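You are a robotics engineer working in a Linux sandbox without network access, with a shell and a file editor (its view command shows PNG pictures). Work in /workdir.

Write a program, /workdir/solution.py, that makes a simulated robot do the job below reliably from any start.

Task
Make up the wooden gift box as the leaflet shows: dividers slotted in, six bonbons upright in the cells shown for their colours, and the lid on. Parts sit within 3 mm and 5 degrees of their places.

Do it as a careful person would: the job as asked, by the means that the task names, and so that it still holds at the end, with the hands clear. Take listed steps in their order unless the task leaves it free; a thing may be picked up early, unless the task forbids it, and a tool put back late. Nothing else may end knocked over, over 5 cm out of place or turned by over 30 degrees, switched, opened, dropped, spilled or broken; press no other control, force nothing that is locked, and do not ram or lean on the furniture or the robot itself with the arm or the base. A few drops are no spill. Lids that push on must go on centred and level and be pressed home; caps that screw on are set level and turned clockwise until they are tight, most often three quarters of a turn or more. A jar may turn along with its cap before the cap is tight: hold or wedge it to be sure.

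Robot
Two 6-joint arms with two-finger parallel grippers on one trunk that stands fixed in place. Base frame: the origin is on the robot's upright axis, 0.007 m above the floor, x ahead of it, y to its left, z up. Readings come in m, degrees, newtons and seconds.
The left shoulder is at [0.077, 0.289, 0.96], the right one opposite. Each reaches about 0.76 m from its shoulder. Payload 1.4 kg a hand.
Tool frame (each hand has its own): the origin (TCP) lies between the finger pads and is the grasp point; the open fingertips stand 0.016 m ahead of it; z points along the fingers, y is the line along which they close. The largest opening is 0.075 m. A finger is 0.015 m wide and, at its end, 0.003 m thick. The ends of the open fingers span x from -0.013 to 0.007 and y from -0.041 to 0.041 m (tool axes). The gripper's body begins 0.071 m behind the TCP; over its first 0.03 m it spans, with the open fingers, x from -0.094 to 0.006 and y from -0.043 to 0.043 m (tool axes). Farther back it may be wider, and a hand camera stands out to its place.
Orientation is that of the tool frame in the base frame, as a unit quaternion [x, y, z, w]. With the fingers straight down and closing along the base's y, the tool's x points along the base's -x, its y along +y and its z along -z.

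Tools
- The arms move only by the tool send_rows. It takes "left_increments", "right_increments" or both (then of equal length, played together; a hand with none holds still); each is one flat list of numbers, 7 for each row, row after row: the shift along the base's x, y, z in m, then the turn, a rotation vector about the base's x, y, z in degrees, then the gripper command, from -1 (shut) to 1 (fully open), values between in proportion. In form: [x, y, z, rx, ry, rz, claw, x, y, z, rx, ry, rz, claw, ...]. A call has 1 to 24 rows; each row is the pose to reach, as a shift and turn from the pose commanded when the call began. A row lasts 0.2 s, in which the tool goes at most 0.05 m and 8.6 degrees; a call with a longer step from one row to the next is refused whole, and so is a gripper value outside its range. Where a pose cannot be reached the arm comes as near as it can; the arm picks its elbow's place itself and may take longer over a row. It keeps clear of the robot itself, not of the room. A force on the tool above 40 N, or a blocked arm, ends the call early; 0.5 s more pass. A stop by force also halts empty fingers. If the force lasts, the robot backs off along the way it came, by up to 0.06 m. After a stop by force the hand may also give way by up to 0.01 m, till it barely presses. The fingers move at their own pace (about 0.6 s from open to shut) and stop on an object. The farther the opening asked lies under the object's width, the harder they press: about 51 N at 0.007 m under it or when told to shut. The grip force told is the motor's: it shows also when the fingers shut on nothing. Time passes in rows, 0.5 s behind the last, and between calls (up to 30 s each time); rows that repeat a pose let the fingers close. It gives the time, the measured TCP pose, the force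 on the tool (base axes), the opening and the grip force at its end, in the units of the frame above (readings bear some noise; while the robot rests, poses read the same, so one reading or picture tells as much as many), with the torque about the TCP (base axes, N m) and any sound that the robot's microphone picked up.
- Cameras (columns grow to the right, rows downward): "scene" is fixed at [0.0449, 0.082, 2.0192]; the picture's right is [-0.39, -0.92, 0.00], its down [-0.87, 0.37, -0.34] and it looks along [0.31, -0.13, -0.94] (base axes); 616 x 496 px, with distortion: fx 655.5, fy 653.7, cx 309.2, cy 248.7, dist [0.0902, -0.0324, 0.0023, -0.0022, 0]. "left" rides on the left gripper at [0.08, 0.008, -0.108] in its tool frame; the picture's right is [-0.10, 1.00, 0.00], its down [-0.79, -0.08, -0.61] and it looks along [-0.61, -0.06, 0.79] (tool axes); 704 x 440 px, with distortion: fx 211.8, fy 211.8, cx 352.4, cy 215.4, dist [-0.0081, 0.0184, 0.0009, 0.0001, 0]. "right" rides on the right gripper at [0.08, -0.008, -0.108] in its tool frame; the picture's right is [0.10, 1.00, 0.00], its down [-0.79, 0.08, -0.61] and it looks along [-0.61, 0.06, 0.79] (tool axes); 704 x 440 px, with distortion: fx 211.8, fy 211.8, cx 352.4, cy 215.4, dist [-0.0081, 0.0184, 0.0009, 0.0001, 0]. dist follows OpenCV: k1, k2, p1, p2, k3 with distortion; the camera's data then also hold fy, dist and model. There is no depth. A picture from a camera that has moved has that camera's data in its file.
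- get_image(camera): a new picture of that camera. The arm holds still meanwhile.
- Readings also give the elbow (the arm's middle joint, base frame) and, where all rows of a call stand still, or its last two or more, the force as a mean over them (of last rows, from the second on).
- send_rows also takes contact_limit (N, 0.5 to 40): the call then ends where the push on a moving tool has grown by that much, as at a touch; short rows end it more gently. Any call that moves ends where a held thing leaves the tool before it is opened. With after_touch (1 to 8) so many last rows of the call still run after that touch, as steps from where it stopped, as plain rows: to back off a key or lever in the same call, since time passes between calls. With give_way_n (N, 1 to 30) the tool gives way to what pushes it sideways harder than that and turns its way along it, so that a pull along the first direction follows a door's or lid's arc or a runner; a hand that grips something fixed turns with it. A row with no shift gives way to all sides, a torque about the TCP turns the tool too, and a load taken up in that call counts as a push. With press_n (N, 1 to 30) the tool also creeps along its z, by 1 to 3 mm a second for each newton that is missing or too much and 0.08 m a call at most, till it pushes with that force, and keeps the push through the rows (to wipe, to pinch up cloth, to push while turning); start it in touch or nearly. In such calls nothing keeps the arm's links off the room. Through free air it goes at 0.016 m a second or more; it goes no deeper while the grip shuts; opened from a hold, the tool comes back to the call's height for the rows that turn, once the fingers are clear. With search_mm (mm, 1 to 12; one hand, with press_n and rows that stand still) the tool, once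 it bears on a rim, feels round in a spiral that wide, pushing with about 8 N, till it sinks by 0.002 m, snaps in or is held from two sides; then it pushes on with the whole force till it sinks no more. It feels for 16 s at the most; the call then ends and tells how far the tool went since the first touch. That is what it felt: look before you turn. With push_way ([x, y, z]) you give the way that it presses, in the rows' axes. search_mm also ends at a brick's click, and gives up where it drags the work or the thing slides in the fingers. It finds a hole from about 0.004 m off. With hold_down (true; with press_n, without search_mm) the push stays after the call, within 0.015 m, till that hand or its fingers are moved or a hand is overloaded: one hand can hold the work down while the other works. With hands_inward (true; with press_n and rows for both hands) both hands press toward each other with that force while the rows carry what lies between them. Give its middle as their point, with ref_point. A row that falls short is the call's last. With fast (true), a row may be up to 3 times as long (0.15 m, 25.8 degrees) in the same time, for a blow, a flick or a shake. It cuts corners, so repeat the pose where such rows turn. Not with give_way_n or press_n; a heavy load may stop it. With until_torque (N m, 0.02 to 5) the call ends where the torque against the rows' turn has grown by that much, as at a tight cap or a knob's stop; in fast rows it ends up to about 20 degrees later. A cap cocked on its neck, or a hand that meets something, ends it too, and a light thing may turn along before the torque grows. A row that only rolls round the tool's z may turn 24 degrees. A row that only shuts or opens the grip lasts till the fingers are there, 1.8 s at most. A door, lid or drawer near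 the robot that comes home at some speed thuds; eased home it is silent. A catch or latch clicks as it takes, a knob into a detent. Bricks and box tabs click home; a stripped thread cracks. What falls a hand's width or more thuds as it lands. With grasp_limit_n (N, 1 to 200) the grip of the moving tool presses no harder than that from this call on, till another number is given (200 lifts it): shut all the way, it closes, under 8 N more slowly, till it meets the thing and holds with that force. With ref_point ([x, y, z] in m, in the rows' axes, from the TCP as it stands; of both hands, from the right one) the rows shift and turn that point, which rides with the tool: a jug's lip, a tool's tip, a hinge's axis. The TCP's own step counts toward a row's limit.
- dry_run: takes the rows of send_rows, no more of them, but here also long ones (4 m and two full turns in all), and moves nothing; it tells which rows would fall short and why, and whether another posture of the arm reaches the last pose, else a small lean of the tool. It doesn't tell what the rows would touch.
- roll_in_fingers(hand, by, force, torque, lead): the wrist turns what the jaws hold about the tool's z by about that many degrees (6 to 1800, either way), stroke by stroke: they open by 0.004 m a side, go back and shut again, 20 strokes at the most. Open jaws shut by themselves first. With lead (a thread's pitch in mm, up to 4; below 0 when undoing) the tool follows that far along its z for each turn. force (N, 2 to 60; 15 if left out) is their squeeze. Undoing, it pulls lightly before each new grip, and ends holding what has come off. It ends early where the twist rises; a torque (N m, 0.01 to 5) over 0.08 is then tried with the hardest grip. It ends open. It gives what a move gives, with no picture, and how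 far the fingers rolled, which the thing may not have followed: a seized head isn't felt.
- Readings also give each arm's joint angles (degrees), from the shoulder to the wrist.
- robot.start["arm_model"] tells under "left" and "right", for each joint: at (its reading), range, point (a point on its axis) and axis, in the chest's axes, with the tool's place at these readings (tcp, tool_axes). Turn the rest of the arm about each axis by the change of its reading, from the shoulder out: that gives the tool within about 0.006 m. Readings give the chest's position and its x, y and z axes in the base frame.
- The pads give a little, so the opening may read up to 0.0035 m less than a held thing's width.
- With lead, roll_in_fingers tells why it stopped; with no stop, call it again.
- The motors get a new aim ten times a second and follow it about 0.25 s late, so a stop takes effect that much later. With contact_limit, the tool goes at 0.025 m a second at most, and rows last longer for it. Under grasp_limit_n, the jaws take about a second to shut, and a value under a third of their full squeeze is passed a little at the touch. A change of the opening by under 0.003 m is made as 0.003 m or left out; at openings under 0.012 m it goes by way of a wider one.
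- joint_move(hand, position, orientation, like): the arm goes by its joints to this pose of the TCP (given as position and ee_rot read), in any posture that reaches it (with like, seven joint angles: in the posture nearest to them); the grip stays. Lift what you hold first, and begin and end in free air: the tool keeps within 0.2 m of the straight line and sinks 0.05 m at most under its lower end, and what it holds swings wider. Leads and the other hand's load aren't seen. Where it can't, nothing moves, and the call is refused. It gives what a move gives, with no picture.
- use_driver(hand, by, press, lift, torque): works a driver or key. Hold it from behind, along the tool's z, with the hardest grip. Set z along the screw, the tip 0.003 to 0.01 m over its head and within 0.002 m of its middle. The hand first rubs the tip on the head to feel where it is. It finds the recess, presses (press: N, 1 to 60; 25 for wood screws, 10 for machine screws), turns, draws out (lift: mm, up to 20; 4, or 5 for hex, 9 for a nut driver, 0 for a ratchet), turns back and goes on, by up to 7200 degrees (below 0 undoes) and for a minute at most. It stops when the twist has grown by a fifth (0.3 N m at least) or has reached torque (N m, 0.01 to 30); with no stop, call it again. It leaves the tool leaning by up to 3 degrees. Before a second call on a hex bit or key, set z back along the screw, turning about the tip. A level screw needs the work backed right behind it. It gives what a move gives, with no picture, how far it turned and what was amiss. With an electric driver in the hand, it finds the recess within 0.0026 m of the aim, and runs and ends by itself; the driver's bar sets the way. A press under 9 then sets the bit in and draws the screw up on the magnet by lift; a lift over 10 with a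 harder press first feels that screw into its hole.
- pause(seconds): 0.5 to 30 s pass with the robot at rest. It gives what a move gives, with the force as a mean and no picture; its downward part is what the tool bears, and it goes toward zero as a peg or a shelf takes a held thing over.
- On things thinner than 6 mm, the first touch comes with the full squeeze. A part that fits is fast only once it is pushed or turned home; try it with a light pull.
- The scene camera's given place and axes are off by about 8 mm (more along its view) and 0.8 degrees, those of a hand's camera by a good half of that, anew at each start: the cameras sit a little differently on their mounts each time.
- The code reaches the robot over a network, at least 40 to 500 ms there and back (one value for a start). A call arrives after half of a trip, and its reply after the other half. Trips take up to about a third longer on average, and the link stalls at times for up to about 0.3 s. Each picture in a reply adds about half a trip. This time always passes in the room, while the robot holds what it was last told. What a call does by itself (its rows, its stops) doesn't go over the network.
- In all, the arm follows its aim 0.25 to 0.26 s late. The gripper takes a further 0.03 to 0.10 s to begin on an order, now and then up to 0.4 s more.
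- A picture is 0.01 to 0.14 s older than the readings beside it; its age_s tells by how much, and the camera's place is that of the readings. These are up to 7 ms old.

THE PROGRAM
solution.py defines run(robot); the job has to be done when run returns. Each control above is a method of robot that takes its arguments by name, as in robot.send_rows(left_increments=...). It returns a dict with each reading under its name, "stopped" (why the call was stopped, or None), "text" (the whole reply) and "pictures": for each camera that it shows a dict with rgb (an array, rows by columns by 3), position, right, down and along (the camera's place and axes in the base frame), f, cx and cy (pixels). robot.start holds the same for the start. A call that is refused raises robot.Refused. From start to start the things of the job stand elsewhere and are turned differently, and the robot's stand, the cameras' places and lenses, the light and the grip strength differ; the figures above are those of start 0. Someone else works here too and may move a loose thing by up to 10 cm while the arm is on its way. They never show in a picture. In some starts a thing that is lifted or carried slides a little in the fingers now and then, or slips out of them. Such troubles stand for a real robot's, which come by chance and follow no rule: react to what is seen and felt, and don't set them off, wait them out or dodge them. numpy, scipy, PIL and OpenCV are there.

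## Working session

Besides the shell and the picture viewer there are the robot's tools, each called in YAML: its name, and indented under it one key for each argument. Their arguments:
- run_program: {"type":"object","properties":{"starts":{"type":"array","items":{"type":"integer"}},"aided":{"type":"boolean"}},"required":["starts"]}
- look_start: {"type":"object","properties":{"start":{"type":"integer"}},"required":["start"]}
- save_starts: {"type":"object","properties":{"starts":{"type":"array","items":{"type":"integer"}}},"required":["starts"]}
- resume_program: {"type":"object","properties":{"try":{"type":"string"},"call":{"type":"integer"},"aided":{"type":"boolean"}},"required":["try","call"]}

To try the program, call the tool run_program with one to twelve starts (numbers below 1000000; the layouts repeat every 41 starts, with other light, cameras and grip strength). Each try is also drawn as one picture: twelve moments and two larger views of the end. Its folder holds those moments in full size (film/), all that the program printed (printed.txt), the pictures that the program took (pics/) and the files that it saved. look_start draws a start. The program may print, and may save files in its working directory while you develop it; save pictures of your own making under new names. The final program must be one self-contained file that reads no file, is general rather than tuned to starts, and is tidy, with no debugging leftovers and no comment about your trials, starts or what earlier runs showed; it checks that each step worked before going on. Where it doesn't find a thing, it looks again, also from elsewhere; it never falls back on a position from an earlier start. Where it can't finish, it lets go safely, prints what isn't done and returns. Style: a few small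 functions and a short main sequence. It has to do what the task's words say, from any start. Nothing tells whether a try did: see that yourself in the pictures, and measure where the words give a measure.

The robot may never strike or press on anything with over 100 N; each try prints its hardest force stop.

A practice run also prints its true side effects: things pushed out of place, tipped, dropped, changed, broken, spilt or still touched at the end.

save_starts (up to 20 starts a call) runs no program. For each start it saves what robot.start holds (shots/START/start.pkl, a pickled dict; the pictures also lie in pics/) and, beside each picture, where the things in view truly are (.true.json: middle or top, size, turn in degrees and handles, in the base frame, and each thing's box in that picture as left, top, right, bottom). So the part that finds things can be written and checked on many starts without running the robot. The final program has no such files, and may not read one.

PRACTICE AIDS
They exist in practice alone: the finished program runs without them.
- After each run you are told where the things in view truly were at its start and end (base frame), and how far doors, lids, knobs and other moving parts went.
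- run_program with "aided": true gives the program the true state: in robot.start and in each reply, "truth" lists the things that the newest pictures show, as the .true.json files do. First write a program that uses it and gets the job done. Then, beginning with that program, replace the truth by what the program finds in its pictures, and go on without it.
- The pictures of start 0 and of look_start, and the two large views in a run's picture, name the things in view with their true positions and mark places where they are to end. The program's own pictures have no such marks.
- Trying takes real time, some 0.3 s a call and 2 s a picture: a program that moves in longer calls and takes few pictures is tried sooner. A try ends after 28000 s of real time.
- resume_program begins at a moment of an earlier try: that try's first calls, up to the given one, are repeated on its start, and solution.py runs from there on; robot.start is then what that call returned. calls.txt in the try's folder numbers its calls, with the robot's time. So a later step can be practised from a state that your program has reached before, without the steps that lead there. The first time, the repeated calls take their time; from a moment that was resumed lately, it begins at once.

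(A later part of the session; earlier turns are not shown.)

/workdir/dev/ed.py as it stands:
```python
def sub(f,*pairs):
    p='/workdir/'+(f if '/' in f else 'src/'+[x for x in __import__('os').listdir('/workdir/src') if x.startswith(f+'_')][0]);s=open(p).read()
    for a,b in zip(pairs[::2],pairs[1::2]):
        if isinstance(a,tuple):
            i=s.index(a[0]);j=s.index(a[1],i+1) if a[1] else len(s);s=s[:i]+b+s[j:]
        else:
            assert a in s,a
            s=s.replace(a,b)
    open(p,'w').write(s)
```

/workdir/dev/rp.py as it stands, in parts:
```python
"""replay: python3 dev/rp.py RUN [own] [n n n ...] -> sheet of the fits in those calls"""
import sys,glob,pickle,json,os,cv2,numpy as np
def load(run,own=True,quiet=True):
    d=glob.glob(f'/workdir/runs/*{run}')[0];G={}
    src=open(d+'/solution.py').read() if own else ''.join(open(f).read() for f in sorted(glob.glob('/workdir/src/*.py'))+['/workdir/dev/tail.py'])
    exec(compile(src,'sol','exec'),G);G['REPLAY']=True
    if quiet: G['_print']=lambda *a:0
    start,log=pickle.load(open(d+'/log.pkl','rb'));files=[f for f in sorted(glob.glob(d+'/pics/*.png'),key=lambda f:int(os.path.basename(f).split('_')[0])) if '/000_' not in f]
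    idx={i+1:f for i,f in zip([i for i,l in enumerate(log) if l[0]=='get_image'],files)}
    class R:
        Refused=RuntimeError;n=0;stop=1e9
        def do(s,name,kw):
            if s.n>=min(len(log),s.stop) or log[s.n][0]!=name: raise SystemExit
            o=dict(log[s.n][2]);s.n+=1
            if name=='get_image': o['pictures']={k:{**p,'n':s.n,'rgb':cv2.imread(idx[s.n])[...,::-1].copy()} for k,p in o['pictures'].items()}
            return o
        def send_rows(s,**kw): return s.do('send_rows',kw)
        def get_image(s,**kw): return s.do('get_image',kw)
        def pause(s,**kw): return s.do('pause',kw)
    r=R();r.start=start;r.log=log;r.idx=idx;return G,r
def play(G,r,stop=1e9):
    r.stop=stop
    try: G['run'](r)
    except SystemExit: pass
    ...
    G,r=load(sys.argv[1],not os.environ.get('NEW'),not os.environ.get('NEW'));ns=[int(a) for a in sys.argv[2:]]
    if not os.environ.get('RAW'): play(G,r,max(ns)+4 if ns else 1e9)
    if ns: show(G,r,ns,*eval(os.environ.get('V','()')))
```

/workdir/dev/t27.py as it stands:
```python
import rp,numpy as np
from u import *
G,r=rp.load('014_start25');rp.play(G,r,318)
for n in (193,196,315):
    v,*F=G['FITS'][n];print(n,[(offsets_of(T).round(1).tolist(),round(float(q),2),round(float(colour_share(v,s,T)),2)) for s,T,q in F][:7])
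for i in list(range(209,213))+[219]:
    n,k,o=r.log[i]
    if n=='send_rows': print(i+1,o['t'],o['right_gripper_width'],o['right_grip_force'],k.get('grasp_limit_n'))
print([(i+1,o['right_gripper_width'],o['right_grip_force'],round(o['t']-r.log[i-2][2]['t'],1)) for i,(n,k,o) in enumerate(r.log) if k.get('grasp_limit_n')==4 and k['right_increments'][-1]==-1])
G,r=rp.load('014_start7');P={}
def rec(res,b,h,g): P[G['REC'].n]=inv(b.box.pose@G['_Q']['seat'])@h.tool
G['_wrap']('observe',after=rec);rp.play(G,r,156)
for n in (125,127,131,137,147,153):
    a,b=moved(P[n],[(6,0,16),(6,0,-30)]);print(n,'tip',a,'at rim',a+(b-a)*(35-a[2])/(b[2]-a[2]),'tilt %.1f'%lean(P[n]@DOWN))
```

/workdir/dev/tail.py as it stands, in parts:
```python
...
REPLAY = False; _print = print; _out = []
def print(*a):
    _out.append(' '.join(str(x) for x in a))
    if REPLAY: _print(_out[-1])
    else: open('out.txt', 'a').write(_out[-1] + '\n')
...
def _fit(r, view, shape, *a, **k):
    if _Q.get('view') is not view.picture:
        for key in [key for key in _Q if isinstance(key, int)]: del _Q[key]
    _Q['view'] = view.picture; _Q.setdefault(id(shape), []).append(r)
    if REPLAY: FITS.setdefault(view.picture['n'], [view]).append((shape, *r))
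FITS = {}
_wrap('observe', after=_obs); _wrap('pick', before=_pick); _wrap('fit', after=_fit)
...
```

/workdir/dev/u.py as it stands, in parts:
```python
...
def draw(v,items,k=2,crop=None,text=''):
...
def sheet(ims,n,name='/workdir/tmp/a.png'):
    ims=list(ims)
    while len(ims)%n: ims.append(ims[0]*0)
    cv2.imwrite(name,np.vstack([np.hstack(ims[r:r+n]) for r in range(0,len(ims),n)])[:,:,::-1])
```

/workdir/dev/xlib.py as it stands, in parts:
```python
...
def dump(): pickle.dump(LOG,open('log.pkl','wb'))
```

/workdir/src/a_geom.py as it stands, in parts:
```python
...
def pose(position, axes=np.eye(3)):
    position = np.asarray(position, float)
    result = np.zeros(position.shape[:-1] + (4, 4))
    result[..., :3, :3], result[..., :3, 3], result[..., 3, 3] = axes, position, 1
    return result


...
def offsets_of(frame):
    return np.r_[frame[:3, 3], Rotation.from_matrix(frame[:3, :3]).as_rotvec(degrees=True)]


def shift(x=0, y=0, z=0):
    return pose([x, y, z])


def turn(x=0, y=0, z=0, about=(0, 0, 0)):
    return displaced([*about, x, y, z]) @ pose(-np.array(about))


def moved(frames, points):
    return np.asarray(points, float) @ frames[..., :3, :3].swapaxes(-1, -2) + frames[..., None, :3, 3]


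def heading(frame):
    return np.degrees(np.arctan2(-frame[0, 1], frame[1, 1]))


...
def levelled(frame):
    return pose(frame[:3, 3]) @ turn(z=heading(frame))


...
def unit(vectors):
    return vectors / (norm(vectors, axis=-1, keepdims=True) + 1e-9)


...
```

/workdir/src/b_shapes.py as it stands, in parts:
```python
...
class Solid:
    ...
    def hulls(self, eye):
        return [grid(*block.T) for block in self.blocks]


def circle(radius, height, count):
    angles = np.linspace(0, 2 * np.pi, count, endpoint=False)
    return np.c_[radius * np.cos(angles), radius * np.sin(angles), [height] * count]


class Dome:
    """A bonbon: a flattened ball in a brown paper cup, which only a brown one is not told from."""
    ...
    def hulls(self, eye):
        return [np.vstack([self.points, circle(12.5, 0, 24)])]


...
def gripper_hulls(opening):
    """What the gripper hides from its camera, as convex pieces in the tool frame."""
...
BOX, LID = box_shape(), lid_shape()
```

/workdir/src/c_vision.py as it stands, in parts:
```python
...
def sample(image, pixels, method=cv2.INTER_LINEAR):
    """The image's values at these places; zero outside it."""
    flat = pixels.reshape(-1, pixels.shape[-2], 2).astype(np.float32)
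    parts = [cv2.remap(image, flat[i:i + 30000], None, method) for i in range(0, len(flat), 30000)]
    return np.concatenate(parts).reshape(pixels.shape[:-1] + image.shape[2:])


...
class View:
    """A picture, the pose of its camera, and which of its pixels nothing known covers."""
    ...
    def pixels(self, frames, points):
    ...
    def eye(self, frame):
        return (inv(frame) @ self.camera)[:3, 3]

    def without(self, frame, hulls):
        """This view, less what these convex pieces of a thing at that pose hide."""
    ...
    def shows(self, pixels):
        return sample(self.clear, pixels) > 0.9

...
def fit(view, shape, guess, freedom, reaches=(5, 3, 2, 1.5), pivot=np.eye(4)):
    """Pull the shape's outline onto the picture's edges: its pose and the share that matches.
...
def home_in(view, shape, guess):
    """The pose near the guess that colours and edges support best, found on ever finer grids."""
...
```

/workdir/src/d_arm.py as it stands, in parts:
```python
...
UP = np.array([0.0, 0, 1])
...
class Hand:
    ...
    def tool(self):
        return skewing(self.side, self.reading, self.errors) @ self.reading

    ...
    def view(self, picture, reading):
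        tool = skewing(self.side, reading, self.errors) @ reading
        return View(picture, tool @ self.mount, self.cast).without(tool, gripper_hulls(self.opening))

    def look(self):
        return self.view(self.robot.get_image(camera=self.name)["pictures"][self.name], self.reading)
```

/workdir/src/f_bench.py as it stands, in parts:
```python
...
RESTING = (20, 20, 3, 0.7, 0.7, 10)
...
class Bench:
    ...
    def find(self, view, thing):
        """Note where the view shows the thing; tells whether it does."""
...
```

```bash
cd /workdir/dev && python3 - <<'E'
from ed import sub
sub('dev/tail.py',"    if REPLAY: FITS.setdefault","    if REPLAY and (not KEEP or view.picture['n'] in KEEP): FITS.setdefault","FITS = {}","FITS = {}; KEEP = set()")
sub('dev/rp.py',"def play(G,r,stop=1e9):\n","""class Keep(dict):
    def setdefault(s,k,v): return dict.setdefault(s,k,v) if k in s.keep else v
def play(G,r,stop=1e9,keep=None):
    if keep is not None: G['FITS']=Keep();G['FITS'].keep={min([m for m in r.idx if m>=n] or [max(r.idx)]) for n in keep}
""","play(G,r,max(ns)+4 if ns else 1e9)","play(G,r,max(ns)+4 if ns else 1e9,ns)")
sub('dev/t27.py','r,318)','r,318,(193,196,315))','r,156)','r,156,())')
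E
python3 t27.py; free -m | head -2; dev=1; ./o 014_start7 | grep -B7 'BACK #226' | cut -c1-130
```

```text
193 [([461.3, -207.6, 745.9, -0.1, -0.0, -4.0], 1.0, 0.94), ([461.3, -207.6, 745.8, -0.1, -0.1, -4.5], 1.0, 0.94), ([461.2, -207.6, 745.9, -0.2, -0.1, 2.8], 1.0, 0.88), ([461.3, -207.7, 745.8, -0.3, -0.1, 2.8], 1.0, 0.88)]
196 [([461.9, -207.4, 744.5, -0.0, -0.0, -1.9], 0.92, 0.31), ([462.1, -207.4, 744.4, -0.1, -0.1, -4.7], 0.94, 0.31), ([462.5, -207.6, 744.1, -0.3, -0.5, -4.0], 0.87, 0.31), ([462.3, -207.5, 744.2, -0.3, -0.5, -3.7], 0.94, 0.31), ([461.9, -207.4, 744.5, -0.0, -0.0, -1.9], 0.92, 0.31), ([462.1, -207.4, 744.4, -0.1, -0.1, -4.7], 0.94, 0.31), ([462.5, -207.6, 744.1, -0.3, -0.5, -4.0], 0.87, 0.31)]
315 [([468.8, -150.2, 744.7, 0.1, -0.1, -2.2], 0.77, 0.56), ([475.0, -149.9, 738.4, 0.2, 0.3, -3.7], 0.89, 0.62), ([470.3, -150.2, 743.5, -0.0, -0.7, -4.0], 0.74, 0.62), ([469.4, -150.2, 744.3, 0.0, -0.7, -3.8], 0.77, 0.56)]
210 350.2 0.0242 13.5 4
211 352.2 0.0243 5.8 None
212 356.5 0.0243 5.9 None
220 364.6 0.0254 1.7 4
[(210, 0.0242, 13.5, 3.4), (230, 0.027, 6.1, 2.8), (250, 0.0273, 5.7, 2.7), (274, 0.0273, 5.1, 2.5), (298, 0.0274, 4.4, 2.5)]
125 tip [-4.5  0.4 12.3] at rim [-15.8  -1.3  35. ] tilt 26.8
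127 tip [-4.   0.5 10.4] at rim [-16.3  -1.3  35. ] tilt 26.9
131 tip [-2.9  0.5  9.1] at rim [-16.2  -1.6  35. ] tilt 27.5
137 tip [-3.6  0.1  8.4] at rim [-17.7  -2.2  35. ] tilt 28.2
147 tip [-3.3  0.6 12. ] at rim [-19.3  -1.   35. ] tilt 35.0
153 tip [-0.7 -0.2  9.7] at rim [-19.2  -2.3  35. ] tilt 36.3
               total        used        free      shared  buff/cache   available
Mem:            3984         393        3433          13         377        3590
 #214 [-0.1 -1.7 6.2 3.9 -0.5 0.0] T[0.8 -2.1 5.5] 12 q 0.89 0.88 slid [1.8 5.8 20.5] F5 w27.2
 #216 [0.5 -1.7 6.0 4.2 -1.2 -0.1] T[2.1 -1.6 4.5] 13 q 0.88 0.85 slid [1.8 5.8 20.5] F10 w27.1
 #218 [0.8 -1.6 5.8 4.3 -1.5 -0.0] T[1.7 -2.5 4.5] 13 q 0.85 0.91 slid [1.8 5.8 20.5] F12 w26.9
 #220 [1.2 -1.6 5.7 4.3 -2.0 0.1] T[2.6 -2.9 4.5] 13 q 0.83 0.88 slid [1.8 5.8 20.5] F15 w26.9
 #222 [1.6 -1.6 5.7 4.3 -2.6 0.1] T[2.6 -2.9 4.5] 13 q 0.85 0.88 slid [1.8 5.8 20.5] F17 w26.8
 #224 [2.3 -1.9 6.0 4.4 -3.9 -0.1] T[2.6 -2.9 4.5] 14 q 0.83 0.81 slid [1.8 5.8 20.5] F21 w26.7
Trying again: the box is not where it was
 BACK #226
```

```bash
cd /workdir/dev && cat > t28.py <<'E'
import rp,sys,numpy as np
from u import *
G,r=rp.load(sys.argv[1]);P={};a,b=map(int,sys.argv[2:4])
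def rec(res,bn,h,g): P[G['REC'].n]=(bn.box.pose@G['_Q']['seat'],h.tool@h.grasp,(h.reading-h.command)[:3,3],h.sag.copy(),G['REC'].last[h.name+'_wrist_force'])
G['_wrap']('observe',after=rec);rp.play(G,r,b+1,())
B=inv(P[a][0])
for n in P:
    if a<=n<=b: print(n,'box',offsets_of(B@P[n][0])[[0,1,2,5]],'part',offsets_of(B@P[n][1]),'lag',B[:3,:3]@P[n][2],'sag',B[:3,:3]@P[n][3],'F',B[:3,:3]@P[n][4])
E
python3 t28.py 014_start25 82 88; python3 t28.py 014_start25 64 68;  python3 t28.py 014_start20 42 48; ./o 014_start25 | grep 'PICK.*long'; V='(4,(292,50,412,140),3)' python3 rp.py 014_start25 66 68 84 86 88 102
```

```text
82 box [ 0.  0.  0. -0.] part [ 0.9 -3.1 43.1 -0.1 -4.6 -0. ] lag [-1.  -0.4 -0.9] sag [-0.1  0.   0.1] F [ 3.8  0.4 -0.1]
84 box [-0.  -0.1 -0.3 -0. ] part [ 1.1  0.  45.   0.  -4.8  0.2] lag [-0.7 -0.3 -1.5] sag [-0.7 -0.2 -0.7] F [ 4.3  1.4 -0.5]
86 box [-0.1 -1.2 -1.3 -0.1] part [ 1.4 -0.8 36.2 -0.1 -4.7  0.1] lag [-0.5 -0.9  1.8] sag [-0.6 -0.4 -0.2] F [-0.7 -0.4  0.8]
88 box [-2.9 -2.4 -2.2 -0.4] part [-0.6 -1.4 30.5 -0.2 -0.9  0. ] lag [ 2.2 -0.6  4.7] sag [-0.1 -0.4  0.8] F [-4.7 -1.5  2.1]
64 box [0. 0. 0. 0.] part [ 0.3 -0.4 44.7 -0.  -5.   0.1] lag [-1.4  0.  -0.4] sag [-0.9  0.6  0.3] F [ 1.  -0.1  0.3]
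66 box [ 0.2 -1.5 -0.4  0. ] part [ 0.6 -1.7 34.1  0.1 -5.1  0.1] lag [-1.6 -1.2  0.4] sag [-1.1  0.2  0.3] F [-2.4 -1.4  0.6]
42 box [0. 0. 0. 0.] part [ 1.8  0.2 47.3 -0.  -4.8  0.3] lag [ 1.  -0.9  0.2] sag [ 0.4 -0.9 -0.6] F [ 0.5  1.4 -0.2]
44 box [-0.  -0.7 -0.2 -0.1] part [ 1.1  0.2 36.4 -0.1 -4.7  0.3] lag [ 0.3 -0.7  2. ] sag [ 0.4 -0.9 -0.1] F [ 0.4 -0.6  0.4]
46 box [-2.9 -0.6  0.8 -1.5] part [-1.   1.2 31.9  0.2 -0.9 -0.1] lag [2.8 0.8 4.9] sag [ 0.9 -0.5  0.9] F [-3.2 -1.9  4.5]
48 box [-2.  -0.9 -4.1 -1.9] part [-1.6  0.8 12.4 -0.9 -1.7 -1.6] lag [ 1.   0.7 16. ] sag [ 0.9 -0.3  1.9] F [-2.2 -2.6 22.4]
 PICK #42 long divider left at [332.9 177.7 751.9] tilt 20 yaw -20 to yaw -60
```

View /workdir/tmp/a.png

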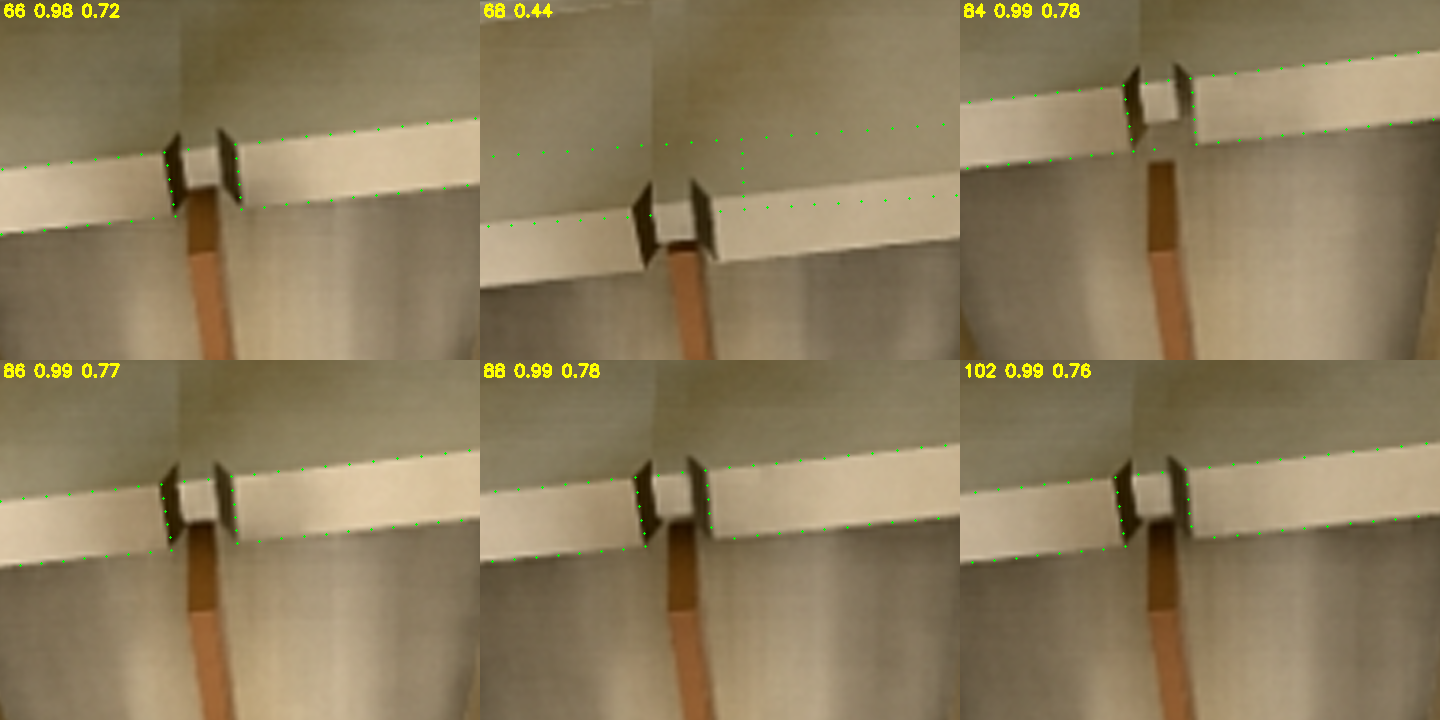

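```bash
cd /workdir/dev && V='(1,(100,0,604,300),3)' python3 rp.py 014_start25 66 68 71; python3 - <<'E'
import rp
G,r=rp.load('014_start25')
for n in (66,68,71,72):
    if 'truth' in r.log[n-1][2]: print(n,[(t['name'][:6],t['centre'],t['yaw'],t['tilt']) for t in r.log[n-1][2]['truth'] if t['name'][:4] in('long','wood')])
for n in (65,67): print(r.log[n-1][2]['left_position'],r.log[n-1][2]['left_wrist_force'])
E
./o 014_start25 | sed -n '/#66/,/#80/p' | cut -c1-120
```

```text
66 [('wooden', [0.49, -0.008, 0.763], -59.0, 0), ('long d', [0.489, -0.008, 0.792], -58.0, 5)]
68 [('wooden', [0.489, -0.008, 0.77], -58.0, 5), ('long d', [0.491, -0.011, 0.79], -59.0, 2)]
71 [('wooden', [0.49, -0.01, 0.763], -58.0, 0), ('long d', [0.412, 0.169, 0.873], -34.0, 5)]
72 [('wooden', [0.49, -0.01, 0.763], -58.0, 0), ('long d', [0.304, 0.415, 0.93], 1.0, 14)]
[0.4822, -0.0074, 0.813] [-2.4, 1.4, 0.6]
[0.4841, -0.0105, 0.8099] [-2.8, 2.3, 4.3]
 #66 [0.4 -0.2 34.5 0.0 -5.0 0.0] T[-0.5 -0.9 35.0] 5 q 0.98 0.72 slid [-0.6 -1.4 -0.1] F1 w2.0
Trying again: the box is not where it was
 BACK #68
 #80 [-0.1 2.7 46.3 0.2 0.9 1.2] T[-0.6 2.8 47.0] 1 q 0.99 0.82 slid [-0.6 -1.4 -0.1] F0 w2.0
```

View /workdir/tmp/a.png

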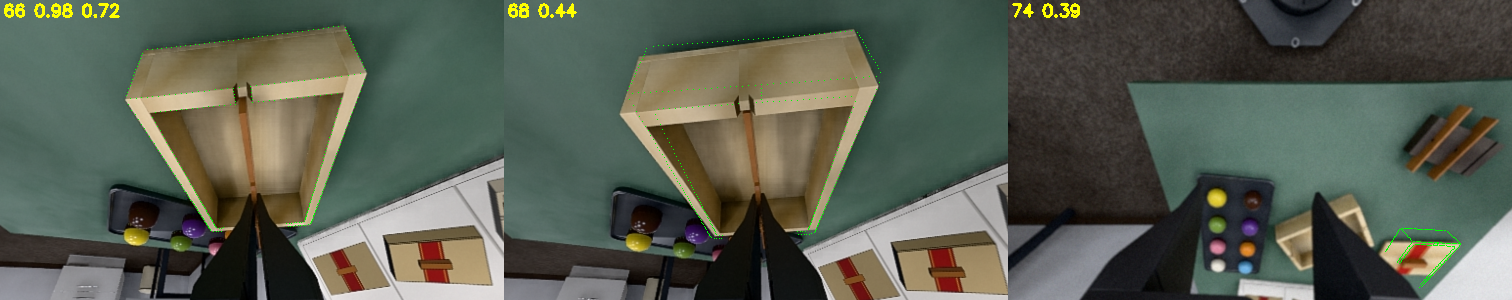

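```bash
cd /workdir/dev && cat > t29.py <<'E'
"""collect (picture, camera, cast, tool, opening, box pose, held, truth) for runs"""
import rp,sys,pickle,numpy as np
for run in sys.argv[1:]:
    G,r=rp.load(run);D={};H=G['Hand'];look=H.look;B=G['Bench'];find=B.find
    def l(h):
        v=look(h);n=v.picture['n'];D[n]=dict(file=r.idx[n],pic={k:x for k,x in v.picture.items() if k!='rgb'},cam=v.camera,cast=v.cast,tool=h.tool,opening=h.opening,hand=h.name,held=h.held and h.held.name,grasp=h.grasp,spot=h.hold and h.hold.spot,truth=r.log[n-1][2].get('truth'),found={},before={});return v
    def f(b,v,t):
        D[v.picture['n']]['before'][t.name]=t.pose;D[v.picture['n']]['table']=b.table
        D[v.picture['n']]['in']={p.name:p.offset for p in b.parts if p.home is b.box}
        ok=find(b,v,t)
        if ok: D[v.picture['n']]['found'][t.name]=t.pose
        return ok
    H.look=l;B.find=f;rp.play(G,r,1e9,());pickle.dump(D,open(f'/workdir/tmp/{run}.pkl','wb'))
E
(python3 t29.py 014_start0 014_start5 014_start20 & python3 t29.py 014_start25 014_start7; wait); cat >> u.py <<'E'
def data(run): return pickle.load(open(f'/workdir/tmp/{run}.pkl','rb'))
def vw(d): return View({**d['pic'],'rgb':cv2.imread(d['file'])[...,::-1].copy()},d['cam'],d['cast']).without(d['tool'],gripper_hulls(d['opening']))
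E
cat > t30.py <<'E'
from u import *
np.set_printoptions(precision=2)
S={}
for run in ('014_start0','014_start5','014_start25','014_start7'):
    for n,d in data(run).items():
        L=[(k,T,'dish') for k,T in d['found'].items() if 'bonbon' in k and T[1,3]<300]
        if run=='014_start25' and n==196 or run=='014_start5' and n==129: L=[(k,T,'FAIL') for k,T in d['before'].items()]
        if 'box' in d['found'] and not d['held']: L+=[(k,d['found']['box']@T,'box') for k,T in d['in'].items() if 'bonbon' in k]
        if L: v=vw(d)
        for k,T,w in L:
            px=v.pixels(T,np.vstack([circle(7,19,12),circle(3,19,4)]));px=px[v.shows(px)]
            if len(px)>10: S.setdefault((k.split()[0],w,run[9:]),[]).append(np.median(sample(v.tones,px),0))
for k in sorted(S): print(k,len(S[k]),np.median(S[k],0),np.std(S[k],0))
d=data('014_start0')[287];v=vw(d);T=d['tool']@d['grasp'];v=v.without(T,LID.hulls(0));g=levelled(d['before']['box'])
for x in (g,home_in(v,BOX,g),fit(v,BOX,g,RESTING,(12,8))[0]):
    f,q=fit(v,BOX,x,RESTING);print(offsets_of(inv(g)@f),q)
E
python3 t30.py;  V='(3,(272,100,432,230),3)' python3 rp.py 014_start5 122 126 129
```

```text
('brown', 'FAIL', '5') 1 [-1.25  0.97 -0.04] [0. 0. 0.]
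('brown', 'box', '0') 9 [-0.71  0.69  0.24] [0.13 0.03 0.04]
('brown', 'box', '25') 7 [-0.65  0.62  0.12] [0.12 0.06 0.07]
('brown', 'dish', '0') 2 [-0.87  0.61  0.11] [0.02 0.03 0.03]
('brown', 'dish', '25') 2 [-0.98  0.65  0.11] [0.1  0.02 0.01]
('brown', 'dish', '5') 7 [-0.78  0.94 -0.03] [0.21 0.08 0.07]
('green', 'FAIL', '25') 1 [-0.41 -0.02  0.86] [0. 0. 0.]
('green', 'box', '0') 7 [0.17 0.02 0.72] [0.1  0.01 0.1 ]
('green', 'box', '25') 9 [-0.    0.03  0.75] [0.05 0.11 0.14]
('green', 'box', '5') 1 [0.22 0.05 0.77] [0. 0. 0.]
('green', 'dish', '0') 3 [-0.25 -0.02  0.88] [0.15 0.01 0.07]
('green', 'dish', '25') 5 [-0.07 -0.01  0.79] [0.19 0.01 0.09]
('green', 'dish', '5') 3 [-0.24  0.    1.05] [0.16 0.01 0.08]
('green', 'dish', '7') 4 [0.   0.01 0.96] [0.11 0.02 0.17]
('orange', 'box', '0') 3 [0.49 0.67 0.74] [0.02 0.   0.01]
('orange', 'box', '25') 3 [0.14 0.71 1.2 ] [0.03 0.02 0.2 ]
('orange', 'dish', '0') 3 [0.12 0.71 1.14] [0.11 0.   0.03]
('orange', 'dish', '25') 3 [-0.05  0.72  1.14] [0.16 0.   0.02]
('pink', 'box', '0') 7 [ 0.27  0.71 -0.25] [0.09 0.01 0.  ]
('pink', 'box', '25') 5 [ 0.46  0.67 -0.23] [0.04 0.02 0.  ]
('pink', 'dish', '0') 2 [ 0.    0.76 -0.27] [0.22 0.05 0.02]
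('pink', 'dish', '25') 3 [-0.15  0.81 -0.29] [0.18 0.05 0.02]
('purple', 'box', '0') 1 [-0.25  0.62 -0.83] [0. 0. 0.]
('purple', 'dish', '0') 3 [-0.69  0.76 -1.05] [0.13 0.05 0.08]
('purple', 'dish', '25') 16 [-0.76  0.79 -1.05] [0.16 0.05 0.07]
('white', 'box', '0') 3 [ 0.74  0.26 -0.05] [0.03 0.   0.  ]
('white', 'box', '25') 1 [ 0.64  0.26 -0.03] [0. 0. 0.]
('white', 'dish', '0') 3 [ 0.29  0.26 -0.03] [0.12 0.   0.01]
('white', 'dish', '25') 3 [ 0.19  0.26 -0.03] [0.13 0.   0.  ]
[ 0.1   2.1  -1.16  1.12  3.13  4.2 ] 0.7136563876651982
[ 4.69  7.7  -4.77  1.13  0.72  0.26] 0.8652173913043478
[-4.04 -0.44  4.8   4.71  3.51  4.35] 0.7702702702702703
```

View /workdir/tmp/a.png

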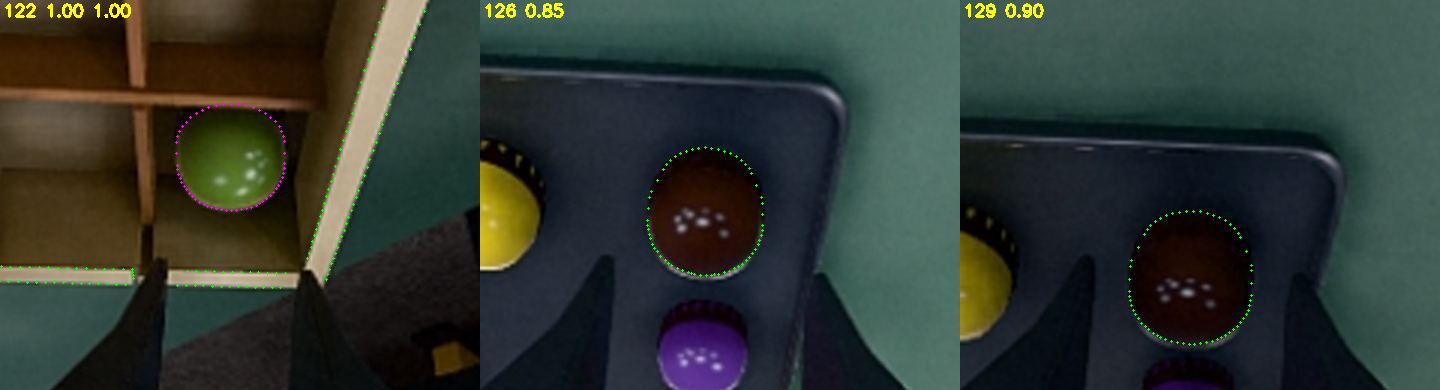

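```bash
cd /workdir/dev && cat > t31.py <<'E'
from u import *
def tc(t): return np.array(t['centre'])*1e3
def rel(d,name):
    b=[t for t in d['truth'] if t['name']=='wooden gift box'];p=[t for t in d['truth'] if t['name']==name]
    if not(b and p and 'box' in d['found']): return None
    B=pose(tc(b[0]))@turn(z=b[0]['yaw'])@shift(z=-20);B=B@turn(z=180*round(heading(inv(B)@d['found']['box'])/180))
    return moved(d['found']['box']@inv(B),[tc(p[0])])[0]
def dome(c,r,zc,b,top=1):
    s=Dome(c);prof=[(r*np.cos(a),zc+b*np.sin(a)) for a in np.linspace(0,1.5,12)]+[(r+.25,8.5)]+[(12.5,.5)]*(c=='brown')
    s.points=np.vstack([circle(a,h,48) for a,h in prof]);return s
RUNS=sys.argv[1:] or ('014_start0','014_start5','014_start25','014_start7')
picks=[];held=[];seated=[]
for run in RUNS:
    D=data(run);N=sorted(D)
    for i,n in enumerate(N[:-3]):
        d=D[n];k=D[N[i+1]]['held']
        if not d['held'] and k and 'bonbon' in k and k in d['found']:
            P=[moved(inv(D[m]['tool']),[rel(D[m],k)])[0] for m in N[i+1:i+4] if D[m]['held']==k and rel(D[m],k) is not None]
            if not P: continue
            P=np.mean(P,0)
            picks.append((run[9:]+k[:3],vw(d),k.split()[0],pose(moved(d['tool'],[P])[0]-[0,0,13])))
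            e=D[N[i+1]];held.append((run[9:]+k[:3],vw(e),k.split()[0],pose(moved(e['tool'],[P])[0]-[0,0,13])))
def ev(L,*a):
    E=[]
    for name,v,c,T in L:
        e=v.eye(T);T=T@turn(z=np.degrees(np.arctan2(-e[1],-e[0])));f,q=fit(v,dome(c,*a),T@shift(1,0,1),(20,20,20,.01,.01,.01));o=offsets_of(inv(T)@f);E.append((o[0],o[2],q))
    return np.array(E)
if __name__=='__main__':
  print([p[0] for p in picks])
  for L in (picks,held):
    for a in ((14.15,14.8,9.95),(14.4,14.8,10.3),(14.3,15,10.5)):
        E=ev(L,*a);print(a,'x',E[:,0],'mean',E.mean(0).round(2).tolist(),'sd',E.std(0).round(2).tolist())
E
python3 t31.py
```

```text
['0gre', '0bro', '0pin', '0ora', '0whi', '0pur', '5gre', '25gre', '25bro', '25pin', '25ora', '25whi', '7gre']
(14.15, 14.8, 9.95) x [-2.  -6.8 -1.4 -1.5 -2.5 -1.3 -0.4 -0.2 -5.   0.7 -0.9  0.3 -2.2] mean [-1.79, 1.27, 0.91] sd [2.02, 1.54, 0.12]
(14.4, 14.8, 10.3) x [-0.  -5.9  0.5  0.4 -0.6  0.7  1.7  1.8 -4.1  2.7  1.1  2.3 -0.2] mean [0.03, -0.23, 0.91] sd [2.35, 1.73, 0.12]
(14.3, 15, 10.5) x [ 0.4 -5.1  0.8  0.5 -0.5  1.   1.8  2.2 -3.6  2.8  1.3  2.5  0.1] mean [0.33, -0.64, 0.92] sd [2.23, 1.63, 0.11]
(14.15, 14.8, 9.95) x [ 2.6 -3.   6.3  0.7  3.   5.6  5.9  7.8 -1.7  1.1  4.9 -7.9  4.2] mean [2.27, -1.65, 0.9] sd [4.25, 3.61, 0.1]
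(14.4, 14.8, 10.3) x [ 4.8 -2.1  8.3  2.6  5.2  7.7  8.1 10.  -0.7  3.2  7.  -6.  -2.1] mean [3.53, -2.63, 0.88] sd [4.74, 4.06, 0.12]
(14.3, 15, 10.5) x [-5.3 -1.5  8.7  3.2  5.8  8.2  8.5 10.6 -0.1  3.8  7.6 -5.3 -1.4] mean [3.29, -2.54, 0.84] sd [5.28, 4.64, 0.13]
```

```bash
cd /workdir/dev && cat > t32.py <<'E'
from t31 import *
import t31
base=t31.dome
def mk(mode):
    def dome(c,*a):
        s=base(c,*a);o=s.outline
        def outline(eye):
            p,w=o(eye);up=unit(np.cross(np.cross(eye,UP),eye));side=abs(w@up)>0.6;top=(p-[0,0,13])@up>0
            k=side|(top if mode=='top' else ~top);return p[k],w[k]
        s.outline=outline;return s
    return dome
for mode in ('top','bottom'):
    t31.dome=mk(mode);E=ev(picks,14.3,14.8,10.2);print(mode,'x',E[:,0],'q',E[:,2].round(2).tolist(),E.mean(0),E.std(0))
ims=[]
for name,v,c,T in picks[:3]+picks[4:6]+picks[8:10]+picks[11:12]: ims.append(draw(v,[(base(c,14.3,14.8,10.2),T,(0,255,0))],6,(380,400),name))
sheet(ims,4)
E
python3 t32.py
```

```text
top x [ 0.5  2.2  0.7  0.2 -1.1  1.7  0.6  2.5  3.8  2.1  0.2  1.8  0.1] q [0.89, 0.61, 0.98, 0.93, 0.98, 0.86, 0.95, 0.91, 0.65, 1.0, 0.95, 0.98, 1.0] [ 1.2 -0.8  0.9] [1.2 0.7 0.1]
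bottom x [ 1.5  1.3  1.   0.3 -0.9  3.   1.   2.8  0.5  2.1  0.6  1.8  0.6] q [0.92, 0.71, 1.0, 1.0, 1.0, 0.89, 0.97, 0.92, 0.82, 1.0, 0.95, 0.97, 1.0] [ 1.2 -1.6  0.9] [1.  1.  0.1]
```

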